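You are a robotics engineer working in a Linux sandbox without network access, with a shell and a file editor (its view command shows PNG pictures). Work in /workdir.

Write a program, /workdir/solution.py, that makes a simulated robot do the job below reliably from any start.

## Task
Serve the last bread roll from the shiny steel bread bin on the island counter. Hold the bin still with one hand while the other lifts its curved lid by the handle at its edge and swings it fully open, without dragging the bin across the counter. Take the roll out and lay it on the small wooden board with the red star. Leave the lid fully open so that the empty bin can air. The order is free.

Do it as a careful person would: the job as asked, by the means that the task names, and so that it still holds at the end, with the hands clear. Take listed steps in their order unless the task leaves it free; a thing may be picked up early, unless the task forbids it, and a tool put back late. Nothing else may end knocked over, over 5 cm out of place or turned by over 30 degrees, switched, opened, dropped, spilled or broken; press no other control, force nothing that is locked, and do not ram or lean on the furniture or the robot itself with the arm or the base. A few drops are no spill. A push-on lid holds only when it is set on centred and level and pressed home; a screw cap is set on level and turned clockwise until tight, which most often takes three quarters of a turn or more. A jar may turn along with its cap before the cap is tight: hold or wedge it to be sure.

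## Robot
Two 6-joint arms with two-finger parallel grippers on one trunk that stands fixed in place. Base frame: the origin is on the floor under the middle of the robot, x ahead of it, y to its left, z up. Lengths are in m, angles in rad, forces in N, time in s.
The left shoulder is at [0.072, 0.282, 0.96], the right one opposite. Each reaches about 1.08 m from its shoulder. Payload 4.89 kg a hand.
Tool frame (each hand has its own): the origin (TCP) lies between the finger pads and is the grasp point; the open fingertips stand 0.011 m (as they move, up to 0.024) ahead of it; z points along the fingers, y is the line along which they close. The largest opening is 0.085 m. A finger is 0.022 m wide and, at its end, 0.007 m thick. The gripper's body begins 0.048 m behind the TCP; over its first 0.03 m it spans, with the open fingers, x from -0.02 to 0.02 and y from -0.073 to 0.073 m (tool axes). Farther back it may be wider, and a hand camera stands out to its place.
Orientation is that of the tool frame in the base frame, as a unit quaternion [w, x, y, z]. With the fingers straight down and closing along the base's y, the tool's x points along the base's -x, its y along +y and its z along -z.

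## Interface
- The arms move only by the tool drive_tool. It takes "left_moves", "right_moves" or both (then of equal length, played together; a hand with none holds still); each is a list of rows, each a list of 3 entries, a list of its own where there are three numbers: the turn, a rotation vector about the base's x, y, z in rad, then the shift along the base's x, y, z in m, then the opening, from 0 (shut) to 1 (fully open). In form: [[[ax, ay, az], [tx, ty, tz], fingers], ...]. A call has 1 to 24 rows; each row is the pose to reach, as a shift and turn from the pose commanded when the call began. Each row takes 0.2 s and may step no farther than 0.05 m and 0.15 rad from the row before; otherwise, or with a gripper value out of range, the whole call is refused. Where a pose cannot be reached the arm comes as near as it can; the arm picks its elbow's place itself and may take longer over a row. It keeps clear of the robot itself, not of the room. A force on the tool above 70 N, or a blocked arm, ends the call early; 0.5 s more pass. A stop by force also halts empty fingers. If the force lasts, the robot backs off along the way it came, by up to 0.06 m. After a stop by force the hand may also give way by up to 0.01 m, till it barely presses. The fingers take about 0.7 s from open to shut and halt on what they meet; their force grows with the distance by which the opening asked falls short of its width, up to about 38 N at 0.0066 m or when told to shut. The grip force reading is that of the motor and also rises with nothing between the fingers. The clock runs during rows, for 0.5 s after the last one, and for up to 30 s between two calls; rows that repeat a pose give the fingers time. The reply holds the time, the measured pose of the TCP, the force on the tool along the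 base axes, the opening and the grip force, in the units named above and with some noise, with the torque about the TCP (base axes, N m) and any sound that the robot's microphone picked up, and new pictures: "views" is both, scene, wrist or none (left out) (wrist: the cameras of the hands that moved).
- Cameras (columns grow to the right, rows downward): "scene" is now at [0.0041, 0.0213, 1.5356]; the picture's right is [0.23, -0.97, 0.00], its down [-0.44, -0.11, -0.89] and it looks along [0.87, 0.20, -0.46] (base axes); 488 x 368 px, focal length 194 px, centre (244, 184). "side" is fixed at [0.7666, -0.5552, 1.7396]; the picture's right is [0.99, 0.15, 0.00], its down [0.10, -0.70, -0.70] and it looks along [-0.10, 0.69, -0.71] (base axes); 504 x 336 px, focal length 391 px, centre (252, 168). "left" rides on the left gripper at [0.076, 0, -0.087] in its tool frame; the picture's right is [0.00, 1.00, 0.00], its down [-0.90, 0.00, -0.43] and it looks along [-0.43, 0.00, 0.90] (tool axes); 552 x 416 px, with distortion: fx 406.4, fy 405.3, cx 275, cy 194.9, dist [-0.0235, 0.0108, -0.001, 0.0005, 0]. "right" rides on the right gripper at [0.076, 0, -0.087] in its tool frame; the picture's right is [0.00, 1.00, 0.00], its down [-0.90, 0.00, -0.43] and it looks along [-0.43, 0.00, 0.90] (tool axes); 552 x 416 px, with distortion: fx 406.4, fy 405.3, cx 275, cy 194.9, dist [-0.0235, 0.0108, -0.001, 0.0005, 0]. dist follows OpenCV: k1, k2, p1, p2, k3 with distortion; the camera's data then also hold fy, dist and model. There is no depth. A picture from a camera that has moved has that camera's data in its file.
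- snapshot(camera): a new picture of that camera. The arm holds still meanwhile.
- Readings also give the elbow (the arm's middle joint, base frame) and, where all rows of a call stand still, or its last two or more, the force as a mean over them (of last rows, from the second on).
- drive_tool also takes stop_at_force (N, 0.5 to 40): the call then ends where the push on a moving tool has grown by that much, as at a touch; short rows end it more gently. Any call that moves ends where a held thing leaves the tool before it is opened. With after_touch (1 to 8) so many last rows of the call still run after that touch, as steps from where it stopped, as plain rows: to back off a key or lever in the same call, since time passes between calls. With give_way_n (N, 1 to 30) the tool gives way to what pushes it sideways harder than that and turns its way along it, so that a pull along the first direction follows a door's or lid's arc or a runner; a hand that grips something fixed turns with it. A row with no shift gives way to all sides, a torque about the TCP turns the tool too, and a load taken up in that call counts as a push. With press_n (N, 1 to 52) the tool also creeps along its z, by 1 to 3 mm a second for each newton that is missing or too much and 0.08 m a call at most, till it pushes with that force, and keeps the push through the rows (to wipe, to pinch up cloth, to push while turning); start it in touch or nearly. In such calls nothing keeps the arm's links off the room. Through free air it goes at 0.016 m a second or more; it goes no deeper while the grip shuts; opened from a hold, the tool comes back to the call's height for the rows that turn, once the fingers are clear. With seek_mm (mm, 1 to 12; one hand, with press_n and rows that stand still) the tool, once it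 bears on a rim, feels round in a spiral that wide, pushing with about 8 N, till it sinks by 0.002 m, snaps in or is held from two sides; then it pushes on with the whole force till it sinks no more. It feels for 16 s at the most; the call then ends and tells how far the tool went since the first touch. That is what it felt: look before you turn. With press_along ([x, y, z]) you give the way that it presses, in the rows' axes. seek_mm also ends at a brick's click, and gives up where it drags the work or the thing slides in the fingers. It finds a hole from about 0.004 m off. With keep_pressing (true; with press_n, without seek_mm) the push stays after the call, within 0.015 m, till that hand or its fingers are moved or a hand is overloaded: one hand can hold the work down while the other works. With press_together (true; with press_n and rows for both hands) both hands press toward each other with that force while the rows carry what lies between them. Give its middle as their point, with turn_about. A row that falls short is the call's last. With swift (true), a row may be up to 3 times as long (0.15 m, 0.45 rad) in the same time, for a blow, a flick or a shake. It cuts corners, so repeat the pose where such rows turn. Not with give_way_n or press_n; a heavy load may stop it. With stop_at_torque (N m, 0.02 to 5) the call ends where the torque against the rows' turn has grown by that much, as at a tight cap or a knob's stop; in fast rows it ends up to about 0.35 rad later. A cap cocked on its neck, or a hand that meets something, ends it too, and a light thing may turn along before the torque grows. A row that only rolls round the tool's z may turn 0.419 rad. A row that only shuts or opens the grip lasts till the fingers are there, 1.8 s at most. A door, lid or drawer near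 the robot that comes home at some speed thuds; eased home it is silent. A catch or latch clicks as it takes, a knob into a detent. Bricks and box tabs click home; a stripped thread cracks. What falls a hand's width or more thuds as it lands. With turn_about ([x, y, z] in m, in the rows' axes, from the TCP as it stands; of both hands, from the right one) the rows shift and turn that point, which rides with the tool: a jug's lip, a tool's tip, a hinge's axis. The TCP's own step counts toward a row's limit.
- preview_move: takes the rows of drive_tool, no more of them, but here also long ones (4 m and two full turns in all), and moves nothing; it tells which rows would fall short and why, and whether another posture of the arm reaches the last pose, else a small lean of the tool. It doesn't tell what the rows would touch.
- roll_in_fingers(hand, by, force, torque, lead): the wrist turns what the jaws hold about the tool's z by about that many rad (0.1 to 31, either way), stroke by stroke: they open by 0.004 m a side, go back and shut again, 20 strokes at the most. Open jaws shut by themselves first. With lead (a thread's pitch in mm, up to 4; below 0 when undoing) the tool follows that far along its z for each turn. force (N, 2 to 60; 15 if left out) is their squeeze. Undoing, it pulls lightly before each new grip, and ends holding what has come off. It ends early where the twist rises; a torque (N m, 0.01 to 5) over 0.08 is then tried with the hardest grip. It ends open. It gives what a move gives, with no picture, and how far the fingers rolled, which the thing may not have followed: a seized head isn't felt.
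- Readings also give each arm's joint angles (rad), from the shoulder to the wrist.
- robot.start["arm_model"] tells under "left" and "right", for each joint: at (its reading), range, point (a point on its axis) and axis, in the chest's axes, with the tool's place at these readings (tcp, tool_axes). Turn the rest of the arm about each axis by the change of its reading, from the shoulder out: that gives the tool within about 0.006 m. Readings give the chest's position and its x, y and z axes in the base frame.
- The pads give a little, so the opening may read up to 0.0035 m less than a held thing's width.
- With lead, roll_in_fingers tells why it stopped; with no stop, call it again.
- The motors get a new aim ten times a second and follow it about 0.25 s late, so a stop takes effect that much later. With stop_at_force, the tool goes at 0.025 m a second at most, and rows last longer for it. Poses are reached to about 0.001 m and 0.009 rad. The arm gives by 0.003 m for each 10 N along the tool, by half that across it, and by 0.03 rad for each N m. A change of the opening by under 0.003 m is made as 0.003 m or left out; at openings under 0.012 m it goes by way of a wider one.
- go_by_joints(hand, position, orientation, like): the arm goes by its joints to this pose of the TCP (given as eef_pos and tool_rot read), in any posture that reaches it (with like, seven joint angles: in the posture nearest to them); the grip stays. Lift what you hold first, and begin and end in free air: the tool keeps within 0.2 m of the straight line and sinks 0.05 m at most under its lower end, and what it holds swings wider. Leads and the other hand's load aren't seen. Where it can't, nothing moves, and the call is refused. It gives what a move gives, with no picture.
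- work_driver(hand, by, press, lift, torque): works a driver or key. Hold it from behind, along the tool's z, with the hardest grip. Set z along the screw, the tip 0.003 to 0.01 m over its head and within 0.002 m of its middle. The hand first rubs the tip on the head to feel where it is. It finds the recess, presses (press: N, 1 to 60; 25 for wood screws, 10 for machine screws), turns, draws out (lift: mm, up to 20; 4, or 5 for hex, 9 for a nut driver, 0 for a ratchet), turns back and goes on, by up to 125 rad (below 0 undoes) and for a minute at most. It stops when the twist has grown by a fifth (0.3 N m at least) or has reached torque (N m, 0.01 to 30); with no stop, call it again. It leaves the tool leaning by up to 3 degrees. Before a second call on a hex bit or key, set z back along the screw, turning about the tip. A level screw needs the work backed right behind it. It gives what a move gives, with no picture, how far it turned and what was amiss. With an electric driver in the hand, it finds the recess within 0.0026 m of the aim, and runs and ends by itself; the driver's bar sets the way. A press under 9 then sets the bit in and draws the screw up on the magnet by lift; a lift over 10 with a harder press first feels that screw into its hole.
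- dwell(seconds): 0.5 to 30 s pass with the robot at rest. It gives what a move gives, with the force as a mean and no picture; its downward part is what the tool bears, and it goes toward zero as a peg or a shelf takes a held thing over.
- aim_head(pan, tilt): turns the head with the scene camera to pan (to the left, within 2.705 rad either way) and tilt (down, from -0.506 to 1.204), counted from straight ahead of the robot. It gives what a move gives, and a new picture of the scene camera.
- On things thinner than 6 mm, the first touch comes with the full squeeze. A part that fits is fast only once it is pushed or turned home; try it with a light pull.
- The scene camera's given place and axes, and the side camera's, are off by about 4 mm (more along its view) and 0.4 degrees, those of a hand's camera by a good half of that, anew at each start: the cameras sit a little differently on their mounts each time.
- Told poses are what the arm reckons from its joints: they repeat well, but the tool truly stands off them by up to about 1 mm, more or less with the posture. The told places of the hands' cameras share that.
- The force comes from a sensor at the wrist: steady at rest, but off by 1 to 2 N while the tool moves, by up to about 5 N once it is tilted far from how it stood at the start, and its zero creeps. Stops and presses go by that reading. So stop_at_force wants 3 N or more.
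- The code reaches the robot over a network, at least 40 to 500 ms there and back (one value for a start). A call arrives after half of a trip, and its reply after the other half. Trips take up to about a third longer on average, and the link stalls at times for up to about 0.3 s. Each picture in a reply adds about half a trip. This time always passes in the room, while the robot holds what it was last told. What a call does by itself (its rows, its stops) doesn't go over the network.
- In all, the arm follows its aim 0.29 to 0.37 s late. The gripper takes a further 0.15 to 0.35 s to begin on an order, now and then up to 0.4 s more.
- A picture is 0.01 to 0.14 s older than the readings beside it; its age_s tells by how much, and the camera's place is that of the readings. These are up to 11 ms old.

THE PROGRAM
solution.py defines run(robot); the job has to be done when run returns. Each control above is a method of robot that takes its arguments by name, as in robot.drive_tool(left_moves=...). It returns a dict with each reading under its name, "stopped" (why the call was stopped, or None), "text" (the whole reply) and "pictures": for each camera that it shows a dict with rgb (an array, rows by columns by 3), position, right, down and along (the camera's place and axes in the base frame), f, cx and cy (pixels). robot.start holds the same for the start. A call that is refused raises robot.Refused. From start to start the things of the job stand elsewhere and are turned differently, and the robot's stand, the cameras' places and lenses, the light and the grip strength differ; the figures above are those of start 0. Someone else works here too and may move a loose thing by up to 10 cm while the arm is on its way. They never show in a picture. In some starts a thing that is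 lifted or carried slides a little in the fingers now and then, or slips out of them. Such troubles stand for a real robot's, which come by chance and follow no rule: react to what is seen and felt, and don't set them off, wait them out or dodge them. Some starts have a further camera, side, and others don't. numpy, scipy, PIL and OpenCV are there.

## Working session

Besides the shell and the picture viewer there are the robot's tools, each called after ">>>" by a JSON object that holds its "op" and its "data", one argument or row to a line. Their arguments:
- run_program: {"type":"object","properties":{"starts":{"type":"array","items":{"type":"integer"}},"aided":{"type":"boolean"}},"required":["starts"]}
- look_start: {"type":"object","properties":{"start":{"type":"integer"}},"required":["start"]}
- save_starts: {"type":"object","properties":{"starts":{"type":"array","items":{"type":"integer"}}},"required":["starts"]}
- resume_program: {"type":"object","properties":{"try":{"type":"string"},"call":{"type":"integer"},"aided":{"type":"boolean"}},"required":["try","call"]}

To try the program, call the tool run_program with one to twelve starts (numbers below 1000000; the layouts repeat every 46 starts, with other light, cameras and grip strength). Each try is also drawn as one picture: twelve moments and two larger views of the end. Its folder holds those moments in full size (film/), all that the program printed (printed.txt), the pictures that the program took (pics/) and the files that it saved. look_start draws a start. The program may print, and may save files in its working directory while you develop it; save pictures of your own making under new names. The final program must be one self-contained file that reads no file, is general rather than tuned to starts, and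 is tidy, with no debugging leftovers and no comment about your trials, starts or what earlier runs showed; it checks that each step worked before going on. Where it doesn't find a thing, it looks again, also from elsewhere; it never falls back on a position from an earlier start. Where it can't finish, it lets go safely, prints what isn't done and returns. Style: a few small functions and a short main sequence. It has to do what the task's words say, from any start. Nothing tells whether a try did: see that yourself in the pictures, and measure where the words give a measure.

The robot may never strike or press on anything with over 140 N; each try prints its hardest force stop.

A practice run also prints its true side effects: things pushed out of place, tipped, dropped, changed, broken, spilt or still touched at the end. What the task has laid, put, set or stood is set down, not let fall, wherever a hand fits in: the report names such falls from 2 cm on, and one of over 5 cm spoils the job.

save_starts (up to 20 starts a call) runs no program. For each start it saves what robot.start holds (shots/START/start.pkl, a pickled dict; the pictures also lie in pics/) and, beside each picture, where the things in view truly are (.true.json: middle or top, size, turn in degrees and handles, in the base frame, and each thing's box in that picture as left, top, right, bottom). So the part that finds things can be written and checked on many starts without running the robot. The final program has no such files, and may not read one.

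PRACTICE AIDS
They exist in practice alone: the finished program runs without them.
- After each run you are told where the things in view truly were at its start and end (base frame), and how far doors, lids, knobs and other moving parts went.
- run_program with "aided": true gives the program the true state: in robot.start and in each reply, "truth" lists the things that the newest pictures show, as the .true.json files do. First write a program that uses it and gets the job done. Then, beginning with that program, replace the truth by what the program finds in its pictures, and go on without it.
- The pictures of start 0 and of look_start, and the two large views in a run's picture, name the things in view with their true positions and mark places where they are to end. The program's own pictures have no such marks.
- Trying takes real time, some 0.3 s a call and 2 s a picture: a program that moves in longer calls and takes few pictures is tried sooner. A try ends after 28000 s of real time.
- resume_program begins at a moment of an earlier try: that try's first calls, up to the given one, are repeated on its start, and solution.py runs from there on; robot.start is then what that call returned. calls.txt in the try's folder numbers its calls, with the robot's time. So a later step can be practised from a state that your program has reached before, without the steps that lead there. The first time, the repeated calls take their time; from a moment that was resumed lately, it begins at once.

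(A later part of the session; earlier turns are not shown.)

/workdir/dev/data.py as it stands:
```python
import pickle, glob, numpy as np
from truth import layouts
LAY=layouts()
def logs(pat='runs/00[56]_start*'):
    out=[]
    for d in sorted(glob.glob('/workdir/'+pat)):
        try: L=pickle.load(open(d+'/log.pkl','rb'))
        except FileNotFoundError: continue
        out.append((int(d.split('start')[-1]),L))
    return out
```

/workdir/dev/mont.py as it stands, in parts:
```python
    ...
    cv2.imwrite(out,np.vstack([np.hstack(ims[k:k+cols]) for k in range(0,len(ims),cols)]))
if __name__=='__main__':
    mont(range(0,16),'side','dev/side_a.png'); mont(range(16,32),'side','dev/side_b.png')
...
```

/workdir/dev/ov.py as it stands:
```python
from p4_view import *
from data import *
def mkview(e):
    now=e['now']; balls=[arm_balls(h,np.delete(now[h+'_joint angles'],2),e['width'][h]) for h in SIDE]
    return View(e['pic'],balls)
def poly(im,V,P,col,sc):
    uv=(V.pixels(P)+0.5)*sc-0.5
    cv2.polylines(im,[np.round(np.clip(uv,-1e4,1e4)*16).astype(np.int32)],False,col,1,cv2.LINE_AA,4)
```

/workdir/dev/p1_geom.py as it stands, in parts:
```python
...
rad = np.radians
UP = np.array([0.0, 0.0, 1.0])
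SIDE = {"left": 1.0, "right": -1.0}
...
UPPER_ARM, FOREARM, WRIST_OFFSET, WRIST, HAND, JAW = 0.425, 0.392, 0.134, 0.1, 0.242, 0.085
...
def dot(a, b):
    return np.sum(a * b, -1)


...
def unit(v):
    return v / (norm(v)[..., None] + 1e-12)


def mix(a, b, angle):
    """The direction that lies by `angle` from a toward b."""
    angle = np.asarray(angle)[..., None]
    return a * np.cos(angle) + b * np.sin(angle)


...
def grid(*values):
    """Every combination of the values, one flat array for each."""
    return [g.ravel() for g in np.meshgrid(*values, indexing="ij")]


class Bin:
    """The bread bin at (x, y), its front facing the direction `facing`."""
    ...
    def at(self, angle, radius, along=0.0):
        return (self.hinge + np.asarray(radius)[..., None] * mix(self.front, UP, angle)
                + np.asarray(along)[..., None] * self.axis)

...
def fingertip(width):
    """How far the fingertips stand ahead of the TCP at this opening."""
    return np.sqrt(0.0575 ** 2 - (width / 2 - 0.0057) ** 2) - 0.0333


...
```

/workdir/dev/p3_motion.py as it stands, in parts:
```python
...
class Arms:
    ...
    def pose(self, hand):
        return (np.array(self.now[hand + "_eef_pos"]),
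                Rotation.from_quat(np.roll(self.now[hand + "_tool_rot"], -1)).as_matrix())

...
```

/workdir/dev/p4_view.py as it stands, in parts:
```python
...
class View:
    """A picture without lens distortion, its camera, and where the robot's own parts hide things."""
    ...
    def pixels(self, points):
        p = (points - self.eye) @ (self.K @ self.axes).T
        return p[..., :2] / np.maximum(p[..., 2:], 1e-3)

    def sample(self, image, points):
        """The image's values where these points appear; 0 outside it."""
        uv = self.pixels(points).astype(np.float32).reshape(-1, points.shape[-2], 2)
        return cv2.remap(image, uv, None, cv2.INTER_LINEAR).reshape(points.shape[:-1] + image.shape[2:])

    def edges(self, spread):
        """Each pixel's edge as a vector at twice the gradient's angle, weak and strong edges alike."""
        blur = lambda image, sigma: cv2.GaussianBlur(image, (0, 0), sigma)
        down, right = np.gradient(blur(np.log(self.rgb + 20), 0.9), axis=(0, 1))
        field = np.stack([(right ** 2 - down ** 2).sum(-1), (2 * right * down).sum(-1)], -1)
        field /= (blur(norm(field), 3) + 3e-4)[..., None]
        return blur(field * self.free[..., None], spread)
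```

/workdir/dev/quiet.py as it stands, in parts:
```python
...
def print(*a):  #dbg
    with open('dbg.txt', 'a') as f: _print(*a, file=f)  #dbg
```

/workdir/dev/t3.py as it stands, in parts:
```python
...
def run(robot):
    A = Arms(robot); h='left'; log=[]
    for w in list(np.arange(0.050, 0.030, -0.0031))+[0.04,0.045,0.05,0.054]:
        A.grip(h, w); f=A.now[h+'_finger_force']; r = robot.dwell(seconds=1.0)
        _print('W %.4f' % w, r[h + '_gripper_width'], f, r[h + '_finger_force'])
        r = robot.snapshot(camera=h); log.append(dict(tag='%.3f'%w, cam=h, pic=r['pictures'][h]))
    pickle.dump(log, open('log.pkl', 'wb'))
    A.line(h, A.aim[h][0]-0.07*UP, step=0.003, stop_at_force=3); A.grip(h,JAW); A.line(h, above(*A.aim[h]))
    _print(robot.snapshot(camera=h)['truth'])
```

View /workdir/dev/v.png

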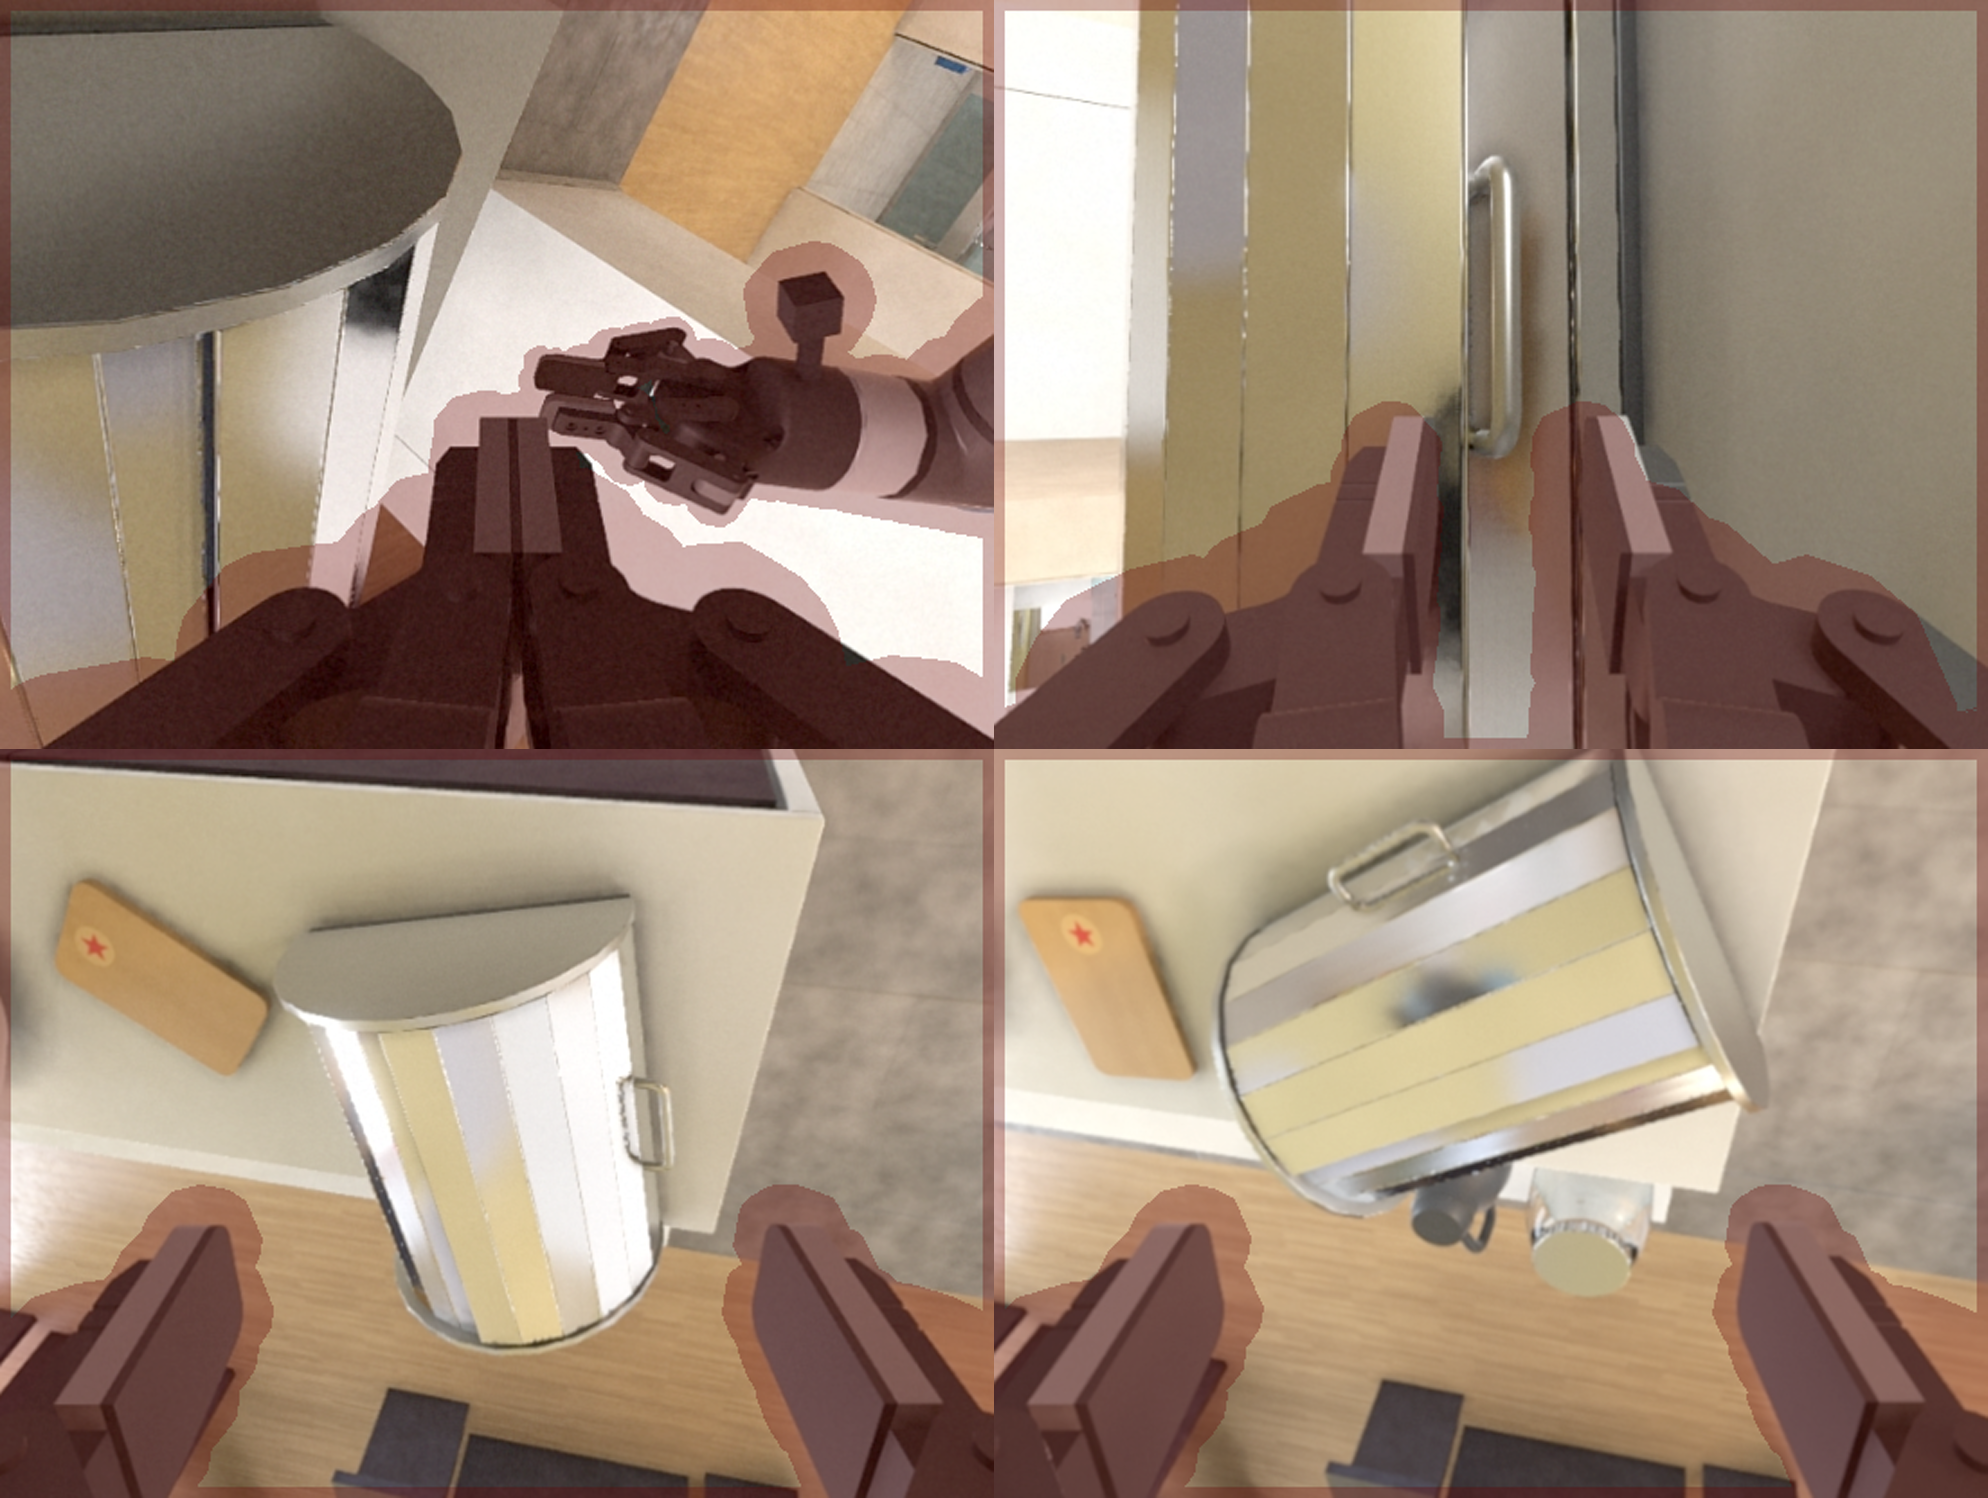

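```bash
cd /workdir/dev && cat > v2.py <<'E'
from ov import *
def ev(V,F,P,T):
    e=V.sample(F,P); d=V.pixels(P+0.001*T)-V.pixels(P); d=unit(d)
    return -(e[...,0]*(d[...,0]**2-d[...,1]**2)+e[...,1]*2*d[...,0]*d[...,1])
f,h=np.meshgrid(np.arange(-0.16,0.16,0.0005),np.arange(0.15,-0.04,-0.0005))
S=np.zeros(f.shape); W=S.copy()
r2,a2=np.meshgrid(np.arange(0.11,0.145,0.0005),np.arange(0.135,0.175,0.0005)); S2=np.zeros((2,)+r2.shape); W2=S2.copy()
for s,L in logs():
    B=Bin(*LAY[s%46]['bin'])
    for e in L:
        if e['tag'] not in ('survey','hold','grasp'): continue
        V=mkview(e); F=V.edges(0.5); fr=V.free.astype(np.float32)
        for a in (-0.12,-0.07,0.07,0.12):
            P=B.hinge+f[...,None]*B.front+h[...,None]*UP+a*B.axis
            N=unit(f[...,None]*B.front+np.maximum(h,0)[...,None]*UP)
            w=V.sample(fr,P)*(dot(unit(V.eye-P),N)>0.15)
            S+=w*ev(V,F,P,B.axis); W+=w
        for end in (1,-1):
            for an in rad(np.arange(20,161,10)):
                P=B.at(np.full(r2.shape,an),r2,end*a2); N=mix(B.front,UP,an)
                w=V.sample(fr,P)*(dot(unit(V.eye-P),N)>0.15); k=int((V.eye-B.hinge)@B.axis*end>0.16)
                S2[k]+=w*ev(V,F,P,mix(UP,-B.front,an)); W2[k]+=w
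M=S/(W+3)
im=cv2.resize(np.clip(M*220,0,255).astype(np.uint8),None,fx=2.5,fy=2.5); im=cv2.applyColorMap(im,cv2.COLORMAP_TURBO)
M2=np.hstack(S2/(W2+3)); im2=cv2.applyColorMap(cv2.resize(np.clip(M2*300,0,255).astype(np.uint8),None,fx=6,fy=6),cv2.COLORMAP_TURBO)
im2=np.pad(im2,((0,0),(0,im.shape[1]-im2.shape[1]),(0,0)))
cv2.imwrite('v.png',np.vstack([im,im2]))
from scipy.ndimage import maximum_filter
pk=(M==maximum_filter(M,15))&(M>0.35)
for i,j in sorted(zip(*np.nonzero(pk)),key=lambda ij:np.arctan2(h[ij],f[ij])): print('f %.4f h %.4f r %.4f ang %.1f  %.2f'%(f[i,j],h[i,j],np.hypot(f[i,j],h[i,j]),np.degrees(np.arctan2(h[i,j],f[i,j])),M[i,j]))
for k in (0,1):
    m=S2[k]/(W2[k]+3); pk=(m==maximum_filter(m,5))&(m>0.3)
    print(k,[(round(r2[i,j],4),round(a2[i,j],4),round(m[i,j],2)) for i,j in zip(*np.nonzero(pk))])
E
time python3 v2.py
```

```text
f -0.1025 h -0.0000 r 0.1025 ang -180.0  0.35
f -0.1575 h -0.0015 r 0.1575 ang -179.5  0.38
f -0.0640 h -0.0035 r 0.0641 ang -176.9  1.04
f -0.1295 h -0.0085 r 0.1298 ang -176.2  0.61
f -0.1435 h -0.0095 r 0.1438 ang -176.2  0.43
f -0.1340 h -0.0120 r 0.1345 ang -174.9  0.62
f -0.0900 h -0.0085 r 0.0904 ang -174.6  0.86
f -0.1125 h -0.0115 r 0.1131 ang -174.2  1.22
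f -0.1315 h -0.0195 r 0.1329 ang -171.6  0.62
f -0.0970 h -0.0150 r 0.0982 ang -171.2  0.36
f -0.1160 h -0.0205 r 0.1178 ang -170.0  0.74
f -0.1430 h -0.0265 r 0.1454 ang -169.5  0.41
f -0.1090 h -0.0205 r 0.1109 ang -169.3  1.12
f -0.0715 h -0.0140 r 0.0729 ang -168.9  0.36
f -0.1270 h -0.0300 r 0.1305 ang -166.7  0.62
f -0.1140 h -0.0325 r 0.1185 ang -164.1  0.77
f -0.1020 h -0.0360 r 0.1082 ang -160.6  0.83
f -0.0870 h -0.0320 r 0.0927 ang -159.8  0.77
f -0.0225 h -0.0100 r 0.0246 ang -156.0  0.48
f -0.0845 h -0.0395 r 0.0933 ang -154.9  0.75
f -0.0540 h -0.0395 r 0.0669 ang -143.8  0.55
f -0.0150 h -0.0225 r 0.0270 ang -123.7  0.35
f -0.0150 h -0.0360 r 0.0390 ang -112.6  0.45
f 0.0040 h -0.0185 r 0.0189 ang -77.8  0.38
f 0.0150 h -0.0395 r 0.0423 ang -69.2  0.37
f 0.0100 h -0.0155 r 0.0184 ang -57.2  0.38
f 0.0645 h -0.0395 r 0.0756 ang -31.5  0.50
f 0.0735 h -0.0335 r 0.0808 ang -24.5  0.55
f 0.0995 h -0.0385 r 0.1067 ang -21.2  0.58
f 0.0800 h -0.0290 r 0.0851 ang -19.9  0.51
f 0.0855 h -0.0255 r 0.0892 ang -16.6  0.53
f 0.1365 h -0.0395 r 0.1421 ang -16.1  0.45
f 0.1195 h -0.0340 r 0.1242 ang -15.9  1.14
f 0.1405 h -0.0300 r 0.1437 ang -12.1  0.46
f 0.1085 h -0.0230 r 0.1109 ang -12.0  0.50
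f 0.1565 h -0.0280 r 0.1590 ang -10.1  0.45
f 0.1235 h -0.0210 r 0.1253 ang -9.7  1.25
f 0.0805 h -0.0130 r 0.0815 ang -9.2  0.40
f 0.1060 h -0.0165 r 0.1073 ang -8.8  0.49
f 0.0335 h -0.0050 r 0.0339 ang -8.5  0.57
f 0.1275 h -0.0175 r 0.1287 ang -7.8  1.25
f 0.1130 h -0.0115 r 0.1136 ang -5.8  0.66
f 0.1470 h -0.0115 r 0.1474 ang -4.5  0.68
f 0.0875 h -0.0030 r 0.0876 ang -2.0  0.44
f 0.1455 h -0.0040 r 0.1456 ang -1.6  0.74
f 0.1270 h 0.0015 r 0.1270 ang 0.7  0.80
f 0.1365 h 0.0050 r 0.1366 ang 2.1  1.03
f 0.0935 h 0.0035 r 0.0936 ang 2.1  0.44
f 0.0485 h 0.0020 r 0.0485 ang 2.4  0.49
f 0.0580 h 0.0050 r 0.0582 ang 4.9  0.54
f 0.1520 h 0.0160 r 0.1528 ang 6.0  0.75
f 0.1545 h 0.0200 r 0.1558 ang 7.4  0.75
f 0.1040 h 0.0165 r 0.1053 ang 9.0  0.53
f 0.0810 h 0.0160 r 0.0826 ang 11.2  0.35
f 0.0750 h 0.0150 r 0.0765 ang 11.3  0.45
f 0.1450 h 0.0295 r 0.1480 ang 11.5  0.41
f 0.1595 h 0.0340 r 0.1631 ang 12.0  0.38
f 0.0890 h 0.0205 r 0.0913 ang 13.0  0.48
f 0.0980 h 0.0250 r 0.1011 ang 14.3  0.51
f 0.1050 h 0.0280 r 0.1087 ang 14.9  0.52
f 0.1180 h 0.0345 r 0.1229 ang 16.3  1.00
f 0.1340 h 0.0415 r 0.1403 ang 17.2  0.61
f 0.1505 h 0.0490 r 0.1583 ang 18.0  0.42
f 0.1575 h 0.0525 r 0.1660 ang 18.4  0.49
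f 0.0640 h 0.0250 r 0.0687 ang 21.3  0.40
f 0.1435 h 0.0585 r 0.1550 ang 22.2  0.41
f 0.1335 h 0.0575 r 0.1454 ang 23.3  0.54
f 0.1455 h 0.0660 r 0.1598 ang 24.4  0.43
f 0.0785 h 0.0360 r 0.0864 ang 24.6  0.43
f 0.1385 h 0.0665 r 0.1536 ang 25.6  0.52
f 0.1255 h 0.0615 r 0.1398 ang 26.1  0.46
f 0.1595 h 0.0800 r 0.1784 ang 26.6  0.36
f 0.0915 h 0.0475 r 0.1031 ang 27.4  0.50
f 0.1485 h 0.0785 r 0.1680 ang 27.9  0.41
f 0.1260 h 0.0720 r 0.1451 ang 29.7  0.38
f 0.1065 h 0.0670 r 0.1258 ang 32.2  1.13
f 0.1290 h 0.0930 r 0.1590 ang 35.8  0.36
f 0.1385 h 0.1020 r 0.1720 ang 36.4  0.39
f 0.1320 h 0.0980 r 0.1644 ang 36.6  0.42
f 0.1280 h 0.0975 r 0.1609 ang 37.3  0.41
f 0.0690 h 0.0580 r 0.0901 ang 40.0  0.36
f 0.0575 h 0.0630 r 0.0853 ang 47.6  0.39
f 0.0835 h 0.0930 r 0.1250 ang 48.1  1.07
f 0.0985 h 0.1130 r 0.1499 ang 48.9  0.50
f 0.0910 h 0.1130 r 0.1451 ang 51.2  0.51
f 0.0245 h 0.0415 r 0.0482 ang 59.4  0.36
f 0.0605 h 0.1215 r 0.1357 ang 63.5  0.66
f 0.0425 h 0.0875 r 0.0973 ang 64.1  0.45
f 0.0530 h 0.1130 r 0.1248 ang 64.9  0.79
f 0.0275 h 0.0855 r 0.0898 ang 72.2  0.38
f 0.0350 h 0.1355 r 0.1399 ang 75.5  0.49
f 0.0200 h 0.1220 r 0.1236 ang 80.7  1.02
f 0.0060 h 0.1095 r 0.1097 ang 86.9  0.42
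f 0.0025 h 0.0890 r 0.0890 ang 88.4  0.36
f 0.0005 h 0.1035 r 0.1035 ang 89.7  0.44
f -0.0075 h 0.1370 r 0.1372 ang 93.1  0.62
f -0.0060 h 0.1020 r 0.1022 ang 93.4  0.53
f -0.0150 h 0.1390 r 0.1398 ang 96.2  0.60
f -0.0140 h 0.1225 r 0.1233 ang 96.5  0.92
f -0.0160 h 0.0945 r 0.0958 ang 99.6  0.40
f -0.0260 h 0.1425 r 0.1449 ang 100.3  0.46
f -0.0300 h 0.1470 r 0.1500 ang 101.5  0.44
f -0.0235 h 0.0880 r 0.0911 ang 105.0  0.37
f -0.0340 h 0.1135 r 0.1185 ang 106.7  0.86
f -0.0285 h 0.0840 r 0.0887 ang 108.7  0.41
f -0.0325 h 0.0950 r 0.1004 ang 108.9  0.49
f -0.0475 h 0.1325 r 0.1408 ang 109.7  0.36
f -0.0525 h 0.1205 r 0.1314 ang 113.5  0.38
f -0.0200 h 0.0455 r 0.0497 ang 113.7  0.40
f -0.0480 h 0.0930 r 0.1047 ang 117.3  0.49
f -0.0620 h 0.1015 r 0.1189 ang 121.4  1.10
f -0.0585 h 0.0805 r 0.0995 ang 126.0  0.52
f -0.1020 h 0.1280 r 0.1637 ang 128.6  0.41
f -0.0530 h 0.0665 r 0.0850 ang 128.6  0.39
f -0.0945 h 0.1170 r 0.1504 ang 128.9  0.38
f -0.1005 h 0.1235 r 0.1592 ang 129.1  0.41
f -0.0640 h 0.0735 r 0.0975 ang 131.0  0.44
f -0.0755 h 0.0845 r 0.1133 ang 131.8  0.65
f -0.0965 h 0.1065 r 0.1437 ang 132.2  0.72
f -0.0645 h 0.0675 r 0.0934 ang 133.7  0.43
f -0.0940 h 0.0970 r 0.1351 ang 134.1  0.60
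f -0.1485 h 0.1455 r 0.2079 ang 135.6  0.46
f -0.0735 h 0.0710 r 0.1022 ang 136.0  0.55
f -0.0865 h 0.0785 r 0.1168 ang 137.8  1.30
f -0.0645 h 0.0580 r 0.0867 ang 138.0  0.39
f -0.0615 h 0.0520 r 0.0805 ang 139.8  0.36
f -0.0805 h 0.0645 r 0.1032 ang 141.3  0.66
f -0.1535 h 0.1190 r 0.1942 ang 142.2  0.36
f -0.0720 h 0.0555 r 0.0909 ang 142.4  0.40
f -0.1100 h 0.0765 r 0.1340 ang 145.2  0.89
f -0.1410 h 0.0955 r 0.1703 ang 145.9  0.38
f -0.0655 h 0.0435 r 0.0786 ang 146.4  0.37
f -0.1025 h 0.0645 r 0.1211 ang 147.8  0.98
f -0.0740 h 0.0460 r 0.0871 ang 148.1  0.45
f -0.1575 h 0.0975 r 0.1852 ang 148.2  0.48
f -0.1085 h 0.0655 r 0.1267 ang 148.9  0.93
f -0.1350 h 0.0795 r 0.1567 ang 149.5  0.46
f -0.1590 h 0.0910 r 0.1832 ang 150.2  0.51
f -0.1550 h 0.0820 r 0.1754 ang 152.1  0.46
f -0.1300 h 0.0685 r 0.1469 ang 152.2  0.58
f -0.0940 h 0.0490 r 0.1060 ang 152.5  0.75
f -0.1040 h 0.0510 r 0.1158 ang 153.9  1.29
f -0.0755 h 0.0360 r 0.0836 ang 154.5  0.51
f -0.1045 h 0.0465 r 0.1144 ang 156.0  1.25
f -0.1205 h 0.0535 r 0.1318 ang 156.1  0.44
f -0.1465 h 0.0620 r 0.1591 ang 157.1  0.59
f -0.0660 h 0.0270 r 0.0713 ang 157.8  0.45
f -0.1155 h 0.0440 r 0.1236 ang 159.1  0.59
f -0.1525 h 0.0550 r 0.1621 ang 160.2  0.39
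f -0.0910 h 0.0315 r 0.0963 ang 160.9  0.74
f -0.1570 h 0.0540 r 0.1660 ang 161.0  0.38
f -0.0815 h 0.0270 r 0.0859 ang 161.7  0.40
f -0.1315 h 0.0415 r 0.1379 ang 162.5  1.10
f -0.1525 h 0.0475 r 0.1597 ang 162.7  0.39
f -0.1165 h 0.0315 r 0.1207 ang 164.9  0.77
f -0.0990 h 0.0245 r 0.1020 ang 166.1  0.83
f -0.1465 h 0.0340 r 0.1504 ang 166.9  0.61
f -0.1285 h 0.0245 r 0.1308 ang 169.2  1.40
f -0.1420 h 0.0230 r 0.1439 ang 170.8  0.53
f -0.1570 h 0.0195 r 0.1582 ang 172.9  0.35
f -0.1270 h 0.0125 r 0.1276 ang 174.4  1.22
f -0.1415 h 0.0125 r 0.1421 ang 175.0  0.59
f -0.0955 h 0.0045 r 0.0956 ang 177.3  1.24
f -0.1200 h 0.0050 r 0.1201 ang 177.6  1.47
f -0.0290 h 0.0010 r 0.0290 ang 178.0  0.59
f -0.1335 h 0.0015 r 0.1335 ang 179.4  0.72
0 [(np.float64(0.128), np.float64(0.1505), np.float64(1.16)), (np.float64(0.1215), np.float64(0.1615), np.float64(0.87))]
1 [(np.float64(0.1115), np.float64(0.1385), np.float64(0.34)), (np.float64(0.113), np.float64(0.14), np.float64(0.34)), (np.float64(0.1225), np.float64(0.1475), np.float64(0.52)), (np.float64(0.126), np.float64(0.149), np.float64(0.53)), (np.float64(0.128), np.float64(0.152), np.float64(0.6)), (np.float64(0.1285), np.float64(0.16), np.float64(1.15)), (np.float64(0.142), np.float64(0.1665), np.float64(0.52)), (np.float64(0.144), np.float64(0.1735), np.float64(0.48))]
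real	0m17.624s
user	0m16.119s
sys	0m1.386s
```

View /workdir/dev/v.png

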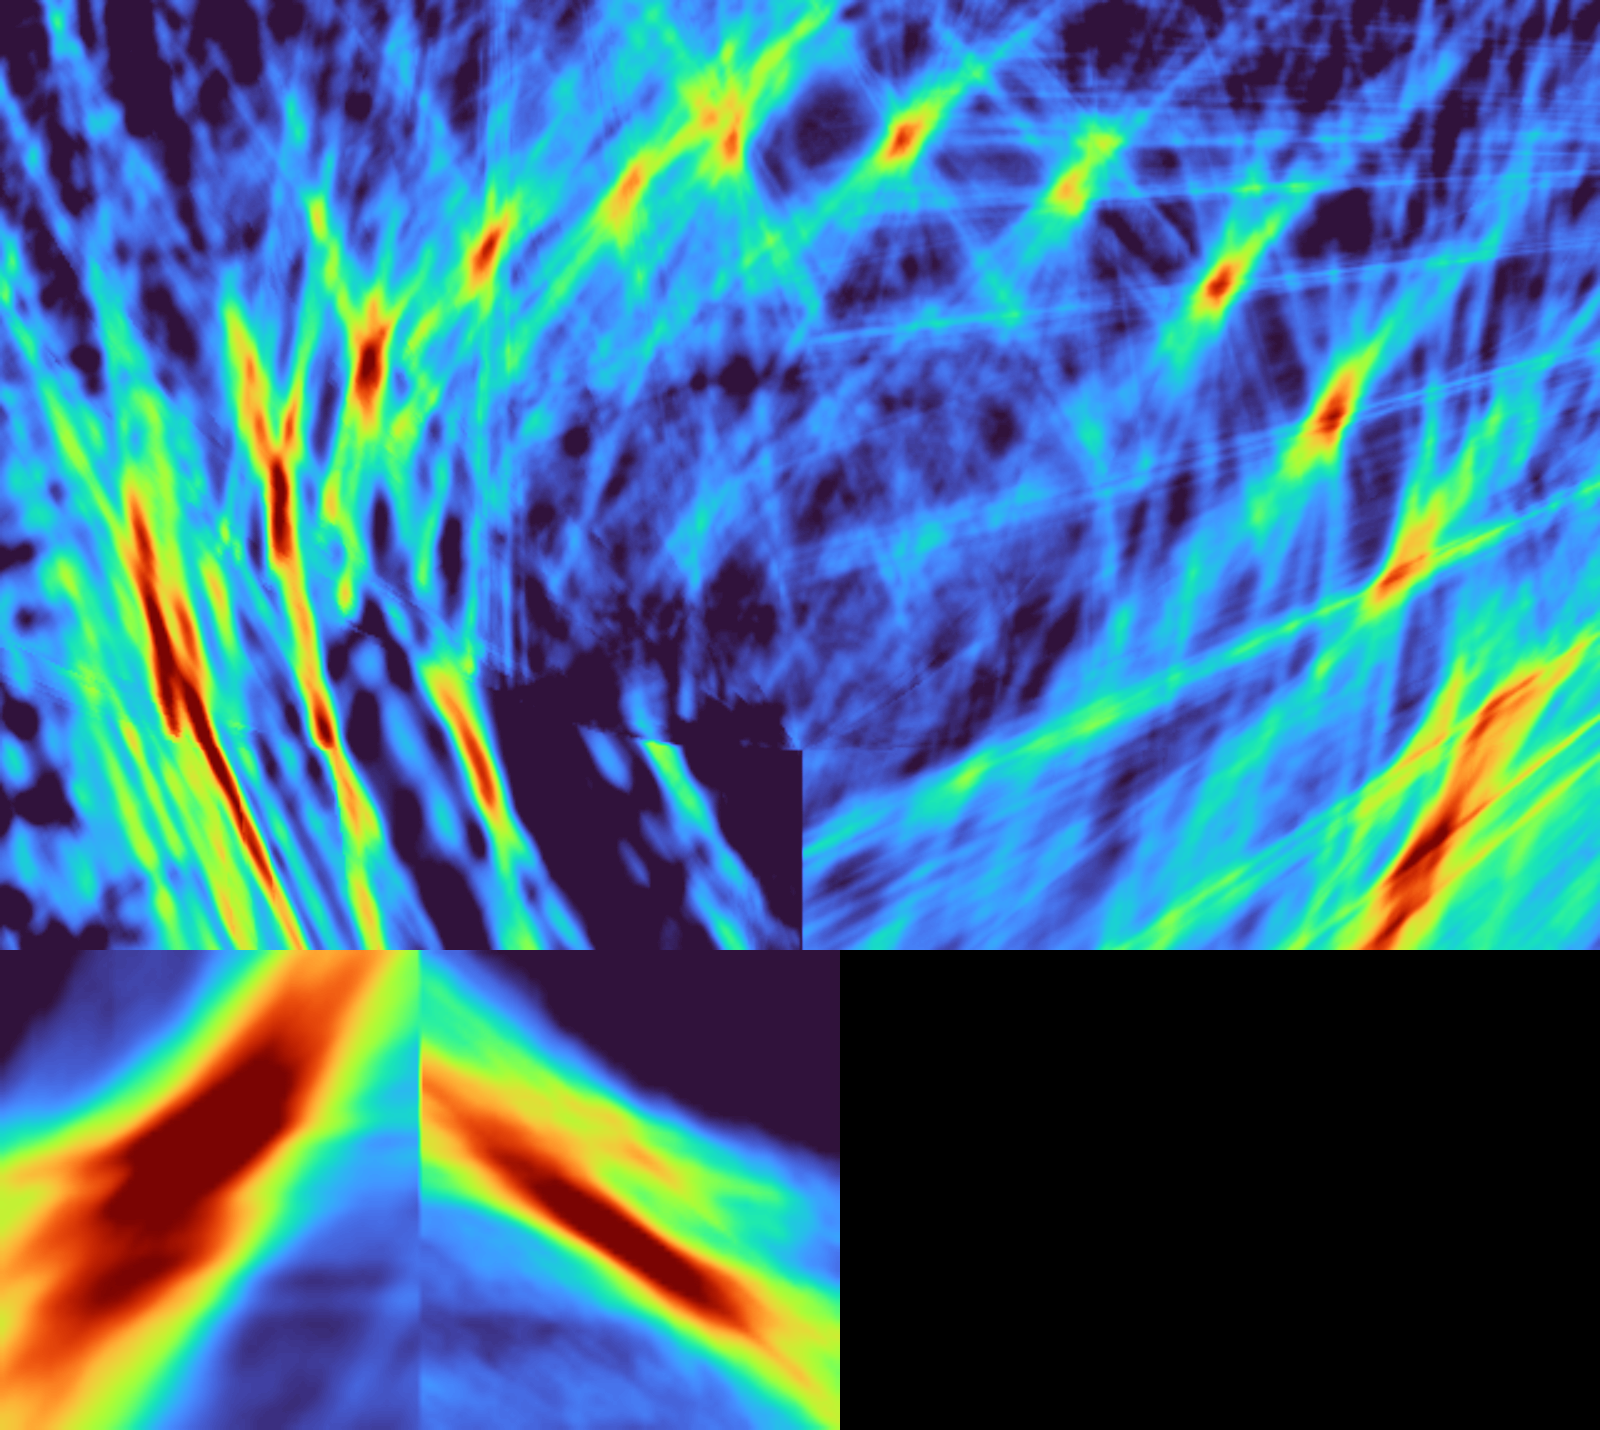

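```bash
cd /workdir/dev && cat >> p4_view.py <<'E'

    def agreement(self, field, points, tangents):
        """How well the picture's edges run along these tangents at these points."""
        d = unit(self.pixels(points + 0.001 * tangents) - self.pixels(points))
        e = self.sample(field, points)
        return e[..., 0] * (d[..., 1] ** 2 - d[..., 0] ** 2) - 2 * e[..., 1] * d[..., 0] * d[..., 1]


def climb(score, start, steps, rounds=4):
    """The nearby peak of a score, found on ever finer grids, and its height."""
    offsets = np.stack(grid(*[np.arange(-2, 3)] * len(start)), -1) * steps
    for k in range(rounds):
        tries = start + offsets / 2 ** k
        scores = score(tries)
        start = tries[scores.argmax()]
    return start, scores.max()
E
cat > v3.py <<'E'
from ov import *
def pad_model(w,dz=0,th=0.007,L=0.0375,dy=0,x=0.011):
    P=[];T=[]; tip=fingertip(w)+dz
    for s in (1,-1):
        for t in np.linspace(0.05,0.95,12):
            P+=[(x,s*(w/2+dy),tip-t*L),(x,s*(w/2+dy+th),tip-t*L)]; T+=[(0,0,1)]*2
        for t in np.linspace(0.2,0.8,6):
            P+=[(x,s*(w/2+dy+t*th),tip),(x,s*(w/2+dy+t*th),tip-L)]; T+=[(0,1,0)]*2
        for t in np.linspace(-0.8,0.8,8):
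            P+=[(x*t,s*(w/2+dy),tip),(x*t,s*(w/2+dy),tip-L)]; T+=[(1,0,0)]*2
    return np.array(P),np.array(T,float)
def tool(now,h): return np.array(now[h+'_eef_pos']),Rotation.from_quat(np.roll(now[h+'_tool_rot'],-1)).as_matrix()
def calib(pic,now,h,**k):
    V=View(pic,[]); p,R=tool(now,h); P,T=pad_model(JAW,**k); P=p+P@R.T; T=T@R.T
    s=np.zeros(3)
    for spread,step in ((3,0.002),(0.7,0.0005)):
        F=V.edges(spread); s,sc=climb(lambda S:V.agreement(F,P-(S@R.T)[:,None],T).mean(-1),s,step)
    return s,sc,V,P-R@s
if __name__=='__main__':
    out=[];ims=[]
    for i in range(34):
        S=pickle.load(open(f'../shots/{i}/start.pkl','rb'))
        for h in SIDE:
            s,sc,V,P=calib(S['pictures'][h],S,h); out.append([*s*1000,sc])
            if i<3:
                im=cv2.resize((255*(V.rgb[...,::-1]/255)**0.6).astype(np.uint8),None,fx=3,fy=3,interpolation=cv2.INTER_CUBIC)
                for uv in V.pixels(P): cv2.circle(im,tuple(((uv+0.5)*3).astype(int)),1,(0,0,255),-1)
                ims.append(np.hstack([im[720:1200,50:500],im[720:1200,1150:1600]]))
    out=np.array(out); print(out[:12].round(2)); print(out.mean(0),out.std(0),out.min(0),out.max(0))
    cv2.imwrite('v.png',np.vstack([np.hstack(ims[k:k+2]) for k in (0,2,4)]))
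E
time python3 v3.py
```

```text
[[-0.5  -0.75 -0.31  1.34]
 [-1.31  0.12 -1.06  1.55]
 [ 1.94 -0.44 -6.    1.43]
 [-1.44 -1.44 -2.44  1.42]
 [-0.81 -1.5  -1.44  1.55]
 [-1.44 -0.44 -1.56  1.45]
 [ 4.12  0.62 -3.62  1.36]
 [ 1.13 -2.5  -2.    1.54]
 [-2.19  1.31 -2.5   1.48]
 [ 1.56  0.38  2.81  1.2 ]
 [ 1.31  0.   -1.19  1.28]
 [ 1.31 -0.31 -3.94  1.4 ]]
[-0.16727941 -0.14613971 -0.42279412  1.39814906] [1.70589919 1.6790916  2.18042758 0.13026047] [-3.75       -3.6875     -6.          0.99670178] [4.25       3.6875     4.125      1.58392666]
real	0m4.150s
user	0m3.666s
sys	0m0.441s
```

View /workdir/dev/v.png

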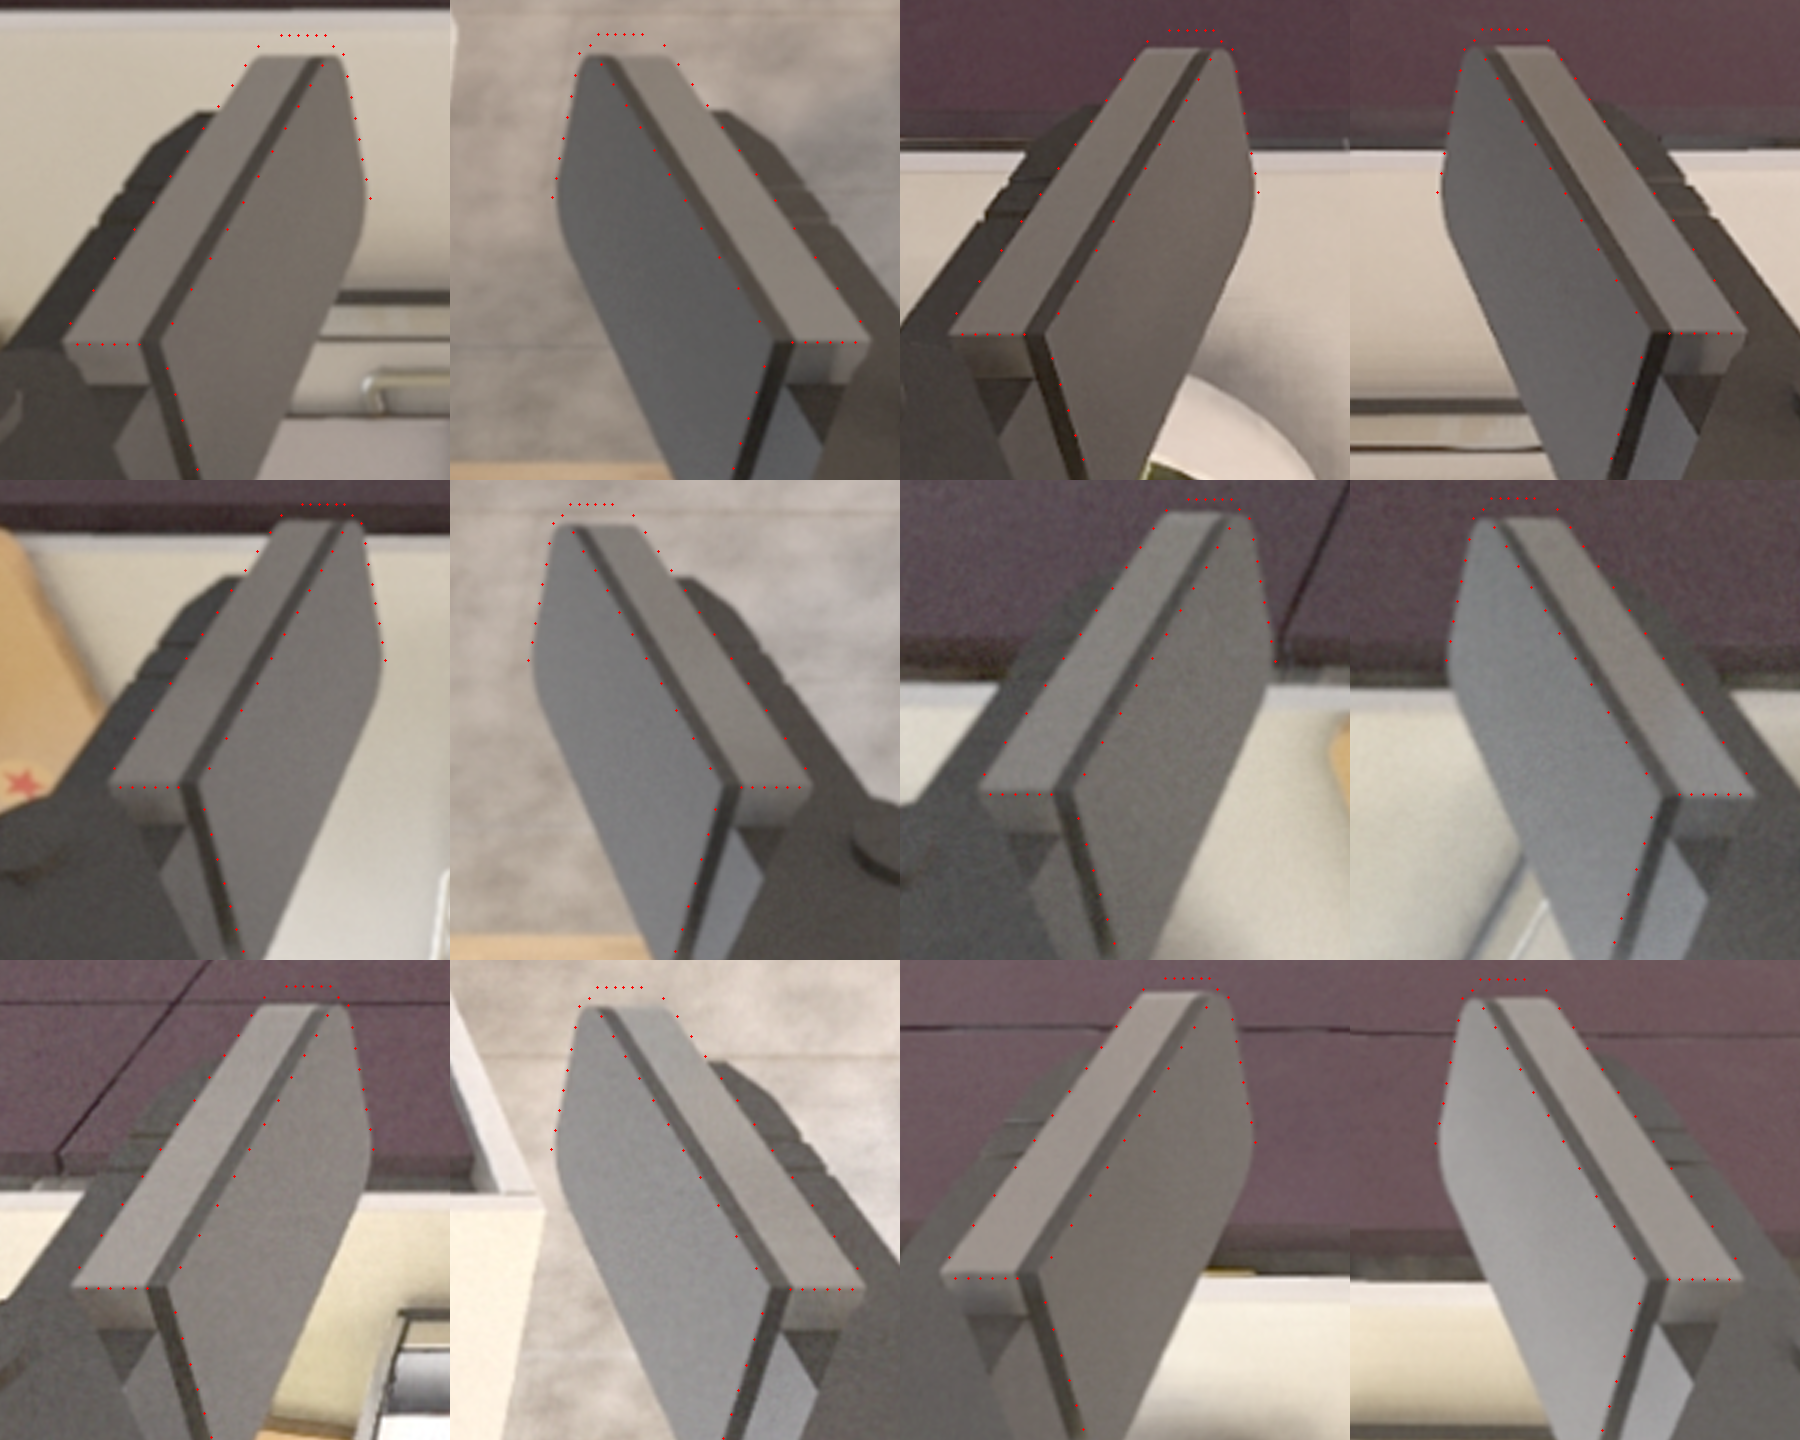

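```bash
cd /workdir/dev && cat > v4.py <<'E'
from ov import *
from v3 import tool
def seg(a,b,n):
    a,b=np.array(a,float),np.array(b,float); t=(np.arange(n)[:,None]+0.5)/n
    return a+t*(b-a), np.tile(unit(b-a),(n,1))
def model(m):
    x,yo,ym,yi,zt,zb,zt2,x2=m
    S=[((x,yo,zb),(x,yo,zt),14),((x,ym,zb),(x,ym,zt),14),((x,ym,zt),(x,yo,zt),8),((x,ym,zb),(x,yo,zb),8),((0.008,yi,zt2),(-0.006,yi,zt2),8),((x2,yi,zb+0.012),(x2,yi,zt-0.004),10),((x,yi,zb),(x,yi,zt-0.004),8)]
    P,T=(np.concatenate(v) for v in zip(*[seg(*s) for s in S]))
    f=np.array([1,-1,1]); return np.vstack([P,P*f]),np.vstack([T,T*f])
data=[]
for i in range(34):
    S=pickle.load(open(f'../shots/{i}/start.pkl','rb'))
    for h in SIDE:
        V=View(S['pictures'][h],[]); data.append((V,V.edges(3),V.edges(0.7),*tool(S,h)))
m=np.array([0.011,0.050,0.0438,0.0427,0.0085,-0.0265,0.0105,-0.011])
for it in range(5):
    P0,T0=model(m); sh=[]; scs=[]
    for V,F3,F1,p,R in data:
        P=p+P0@R.T; T=T0@R.T; s=np.zeros(3)
        for F,step in ((F3,0.002),(F1,0.0005)):
            s,sc=climb(lambda S:V.agreement(F,P-(S@R.T)[:,None],T).mean(-1),s,step)
        sh.append(s); scs.append(sc)
    sh=np.array(sh); print(it,m.round(4),sh.mean(0)*1000,sh.std(0)*1000,np.mean(scs),np.min(scs)); sh-=sh.mean(0)
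    def tot(m):
        P0,T0=model(m); return np.mean([V.agreement(F1,(p+(P0-s)@R.T)[None],T0@R.T).mean() for (V,F3,F1,p,R),s in zip(data,sh)])
    for k in range(len(m)):
        c=[m+np.eye(len(m))[k]*d for d in np.arange(-6,7)*0.0002]; m=max(c,key=tot)
print(m.round(4)); print(np.abs(sh).max(0))
E
time python3 v4.py
```

```text
0 [ 0.011   0.05    0.0438  0.0427  0.0085 -0.0265  0.0105 -0.011 ] [ 0.34650735 -0.24264706 -0.89154412] [1.76804099 1.69945822 2.30582347] 1.3221774842482699 1.097594818960529
1 [ 0.0112  0.0494  0.0444  0.0427  0.0085 -0.0261  0.0115 -0.0106] [ 0.04411765 -0.26011029 -0.02849265] [1.70814102 1.69234769 2.24786546] 2.02098465397613 1.5789518538469776
2 [ 0.0112  0.0494  0.0444  0.0427  0.0085 -0.0261  0.0115 -0.0106] [ 0.04411765 -0.26011029 -0.02849265] [1.70814102 1.69234769 2.24786546] 2.02098465397613 1.5789518538469776
3 [ 0.0112  0.0494  0.0444  0.0427  0.0085 -0.0261  0.0115 -0.0106] [ 0.04411765 -0.26011029 -0.02849265] [1.70814102 1.69234769 2.24786546] 2.02098465397613 1.5789518538469776
4 [ 0.0112  0.0494  0.0444  0.0427  0.0085 -0.0261  0.0115 -0.0106] [ 0.04411765 -0.26011029 -0.02849265] [1.70814102 1.69234769 2.24786546] 2.02098465397613 1.5789518538469776
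[ 0.0112  0.0494  0.0444  0.0427  0.0085 -0.0261  0.0115 -0.0106]
[0.00473162 0.00505239 0.00565901]
real	0m9.923s
user	0m9.264s
sys	0m0.751s
```

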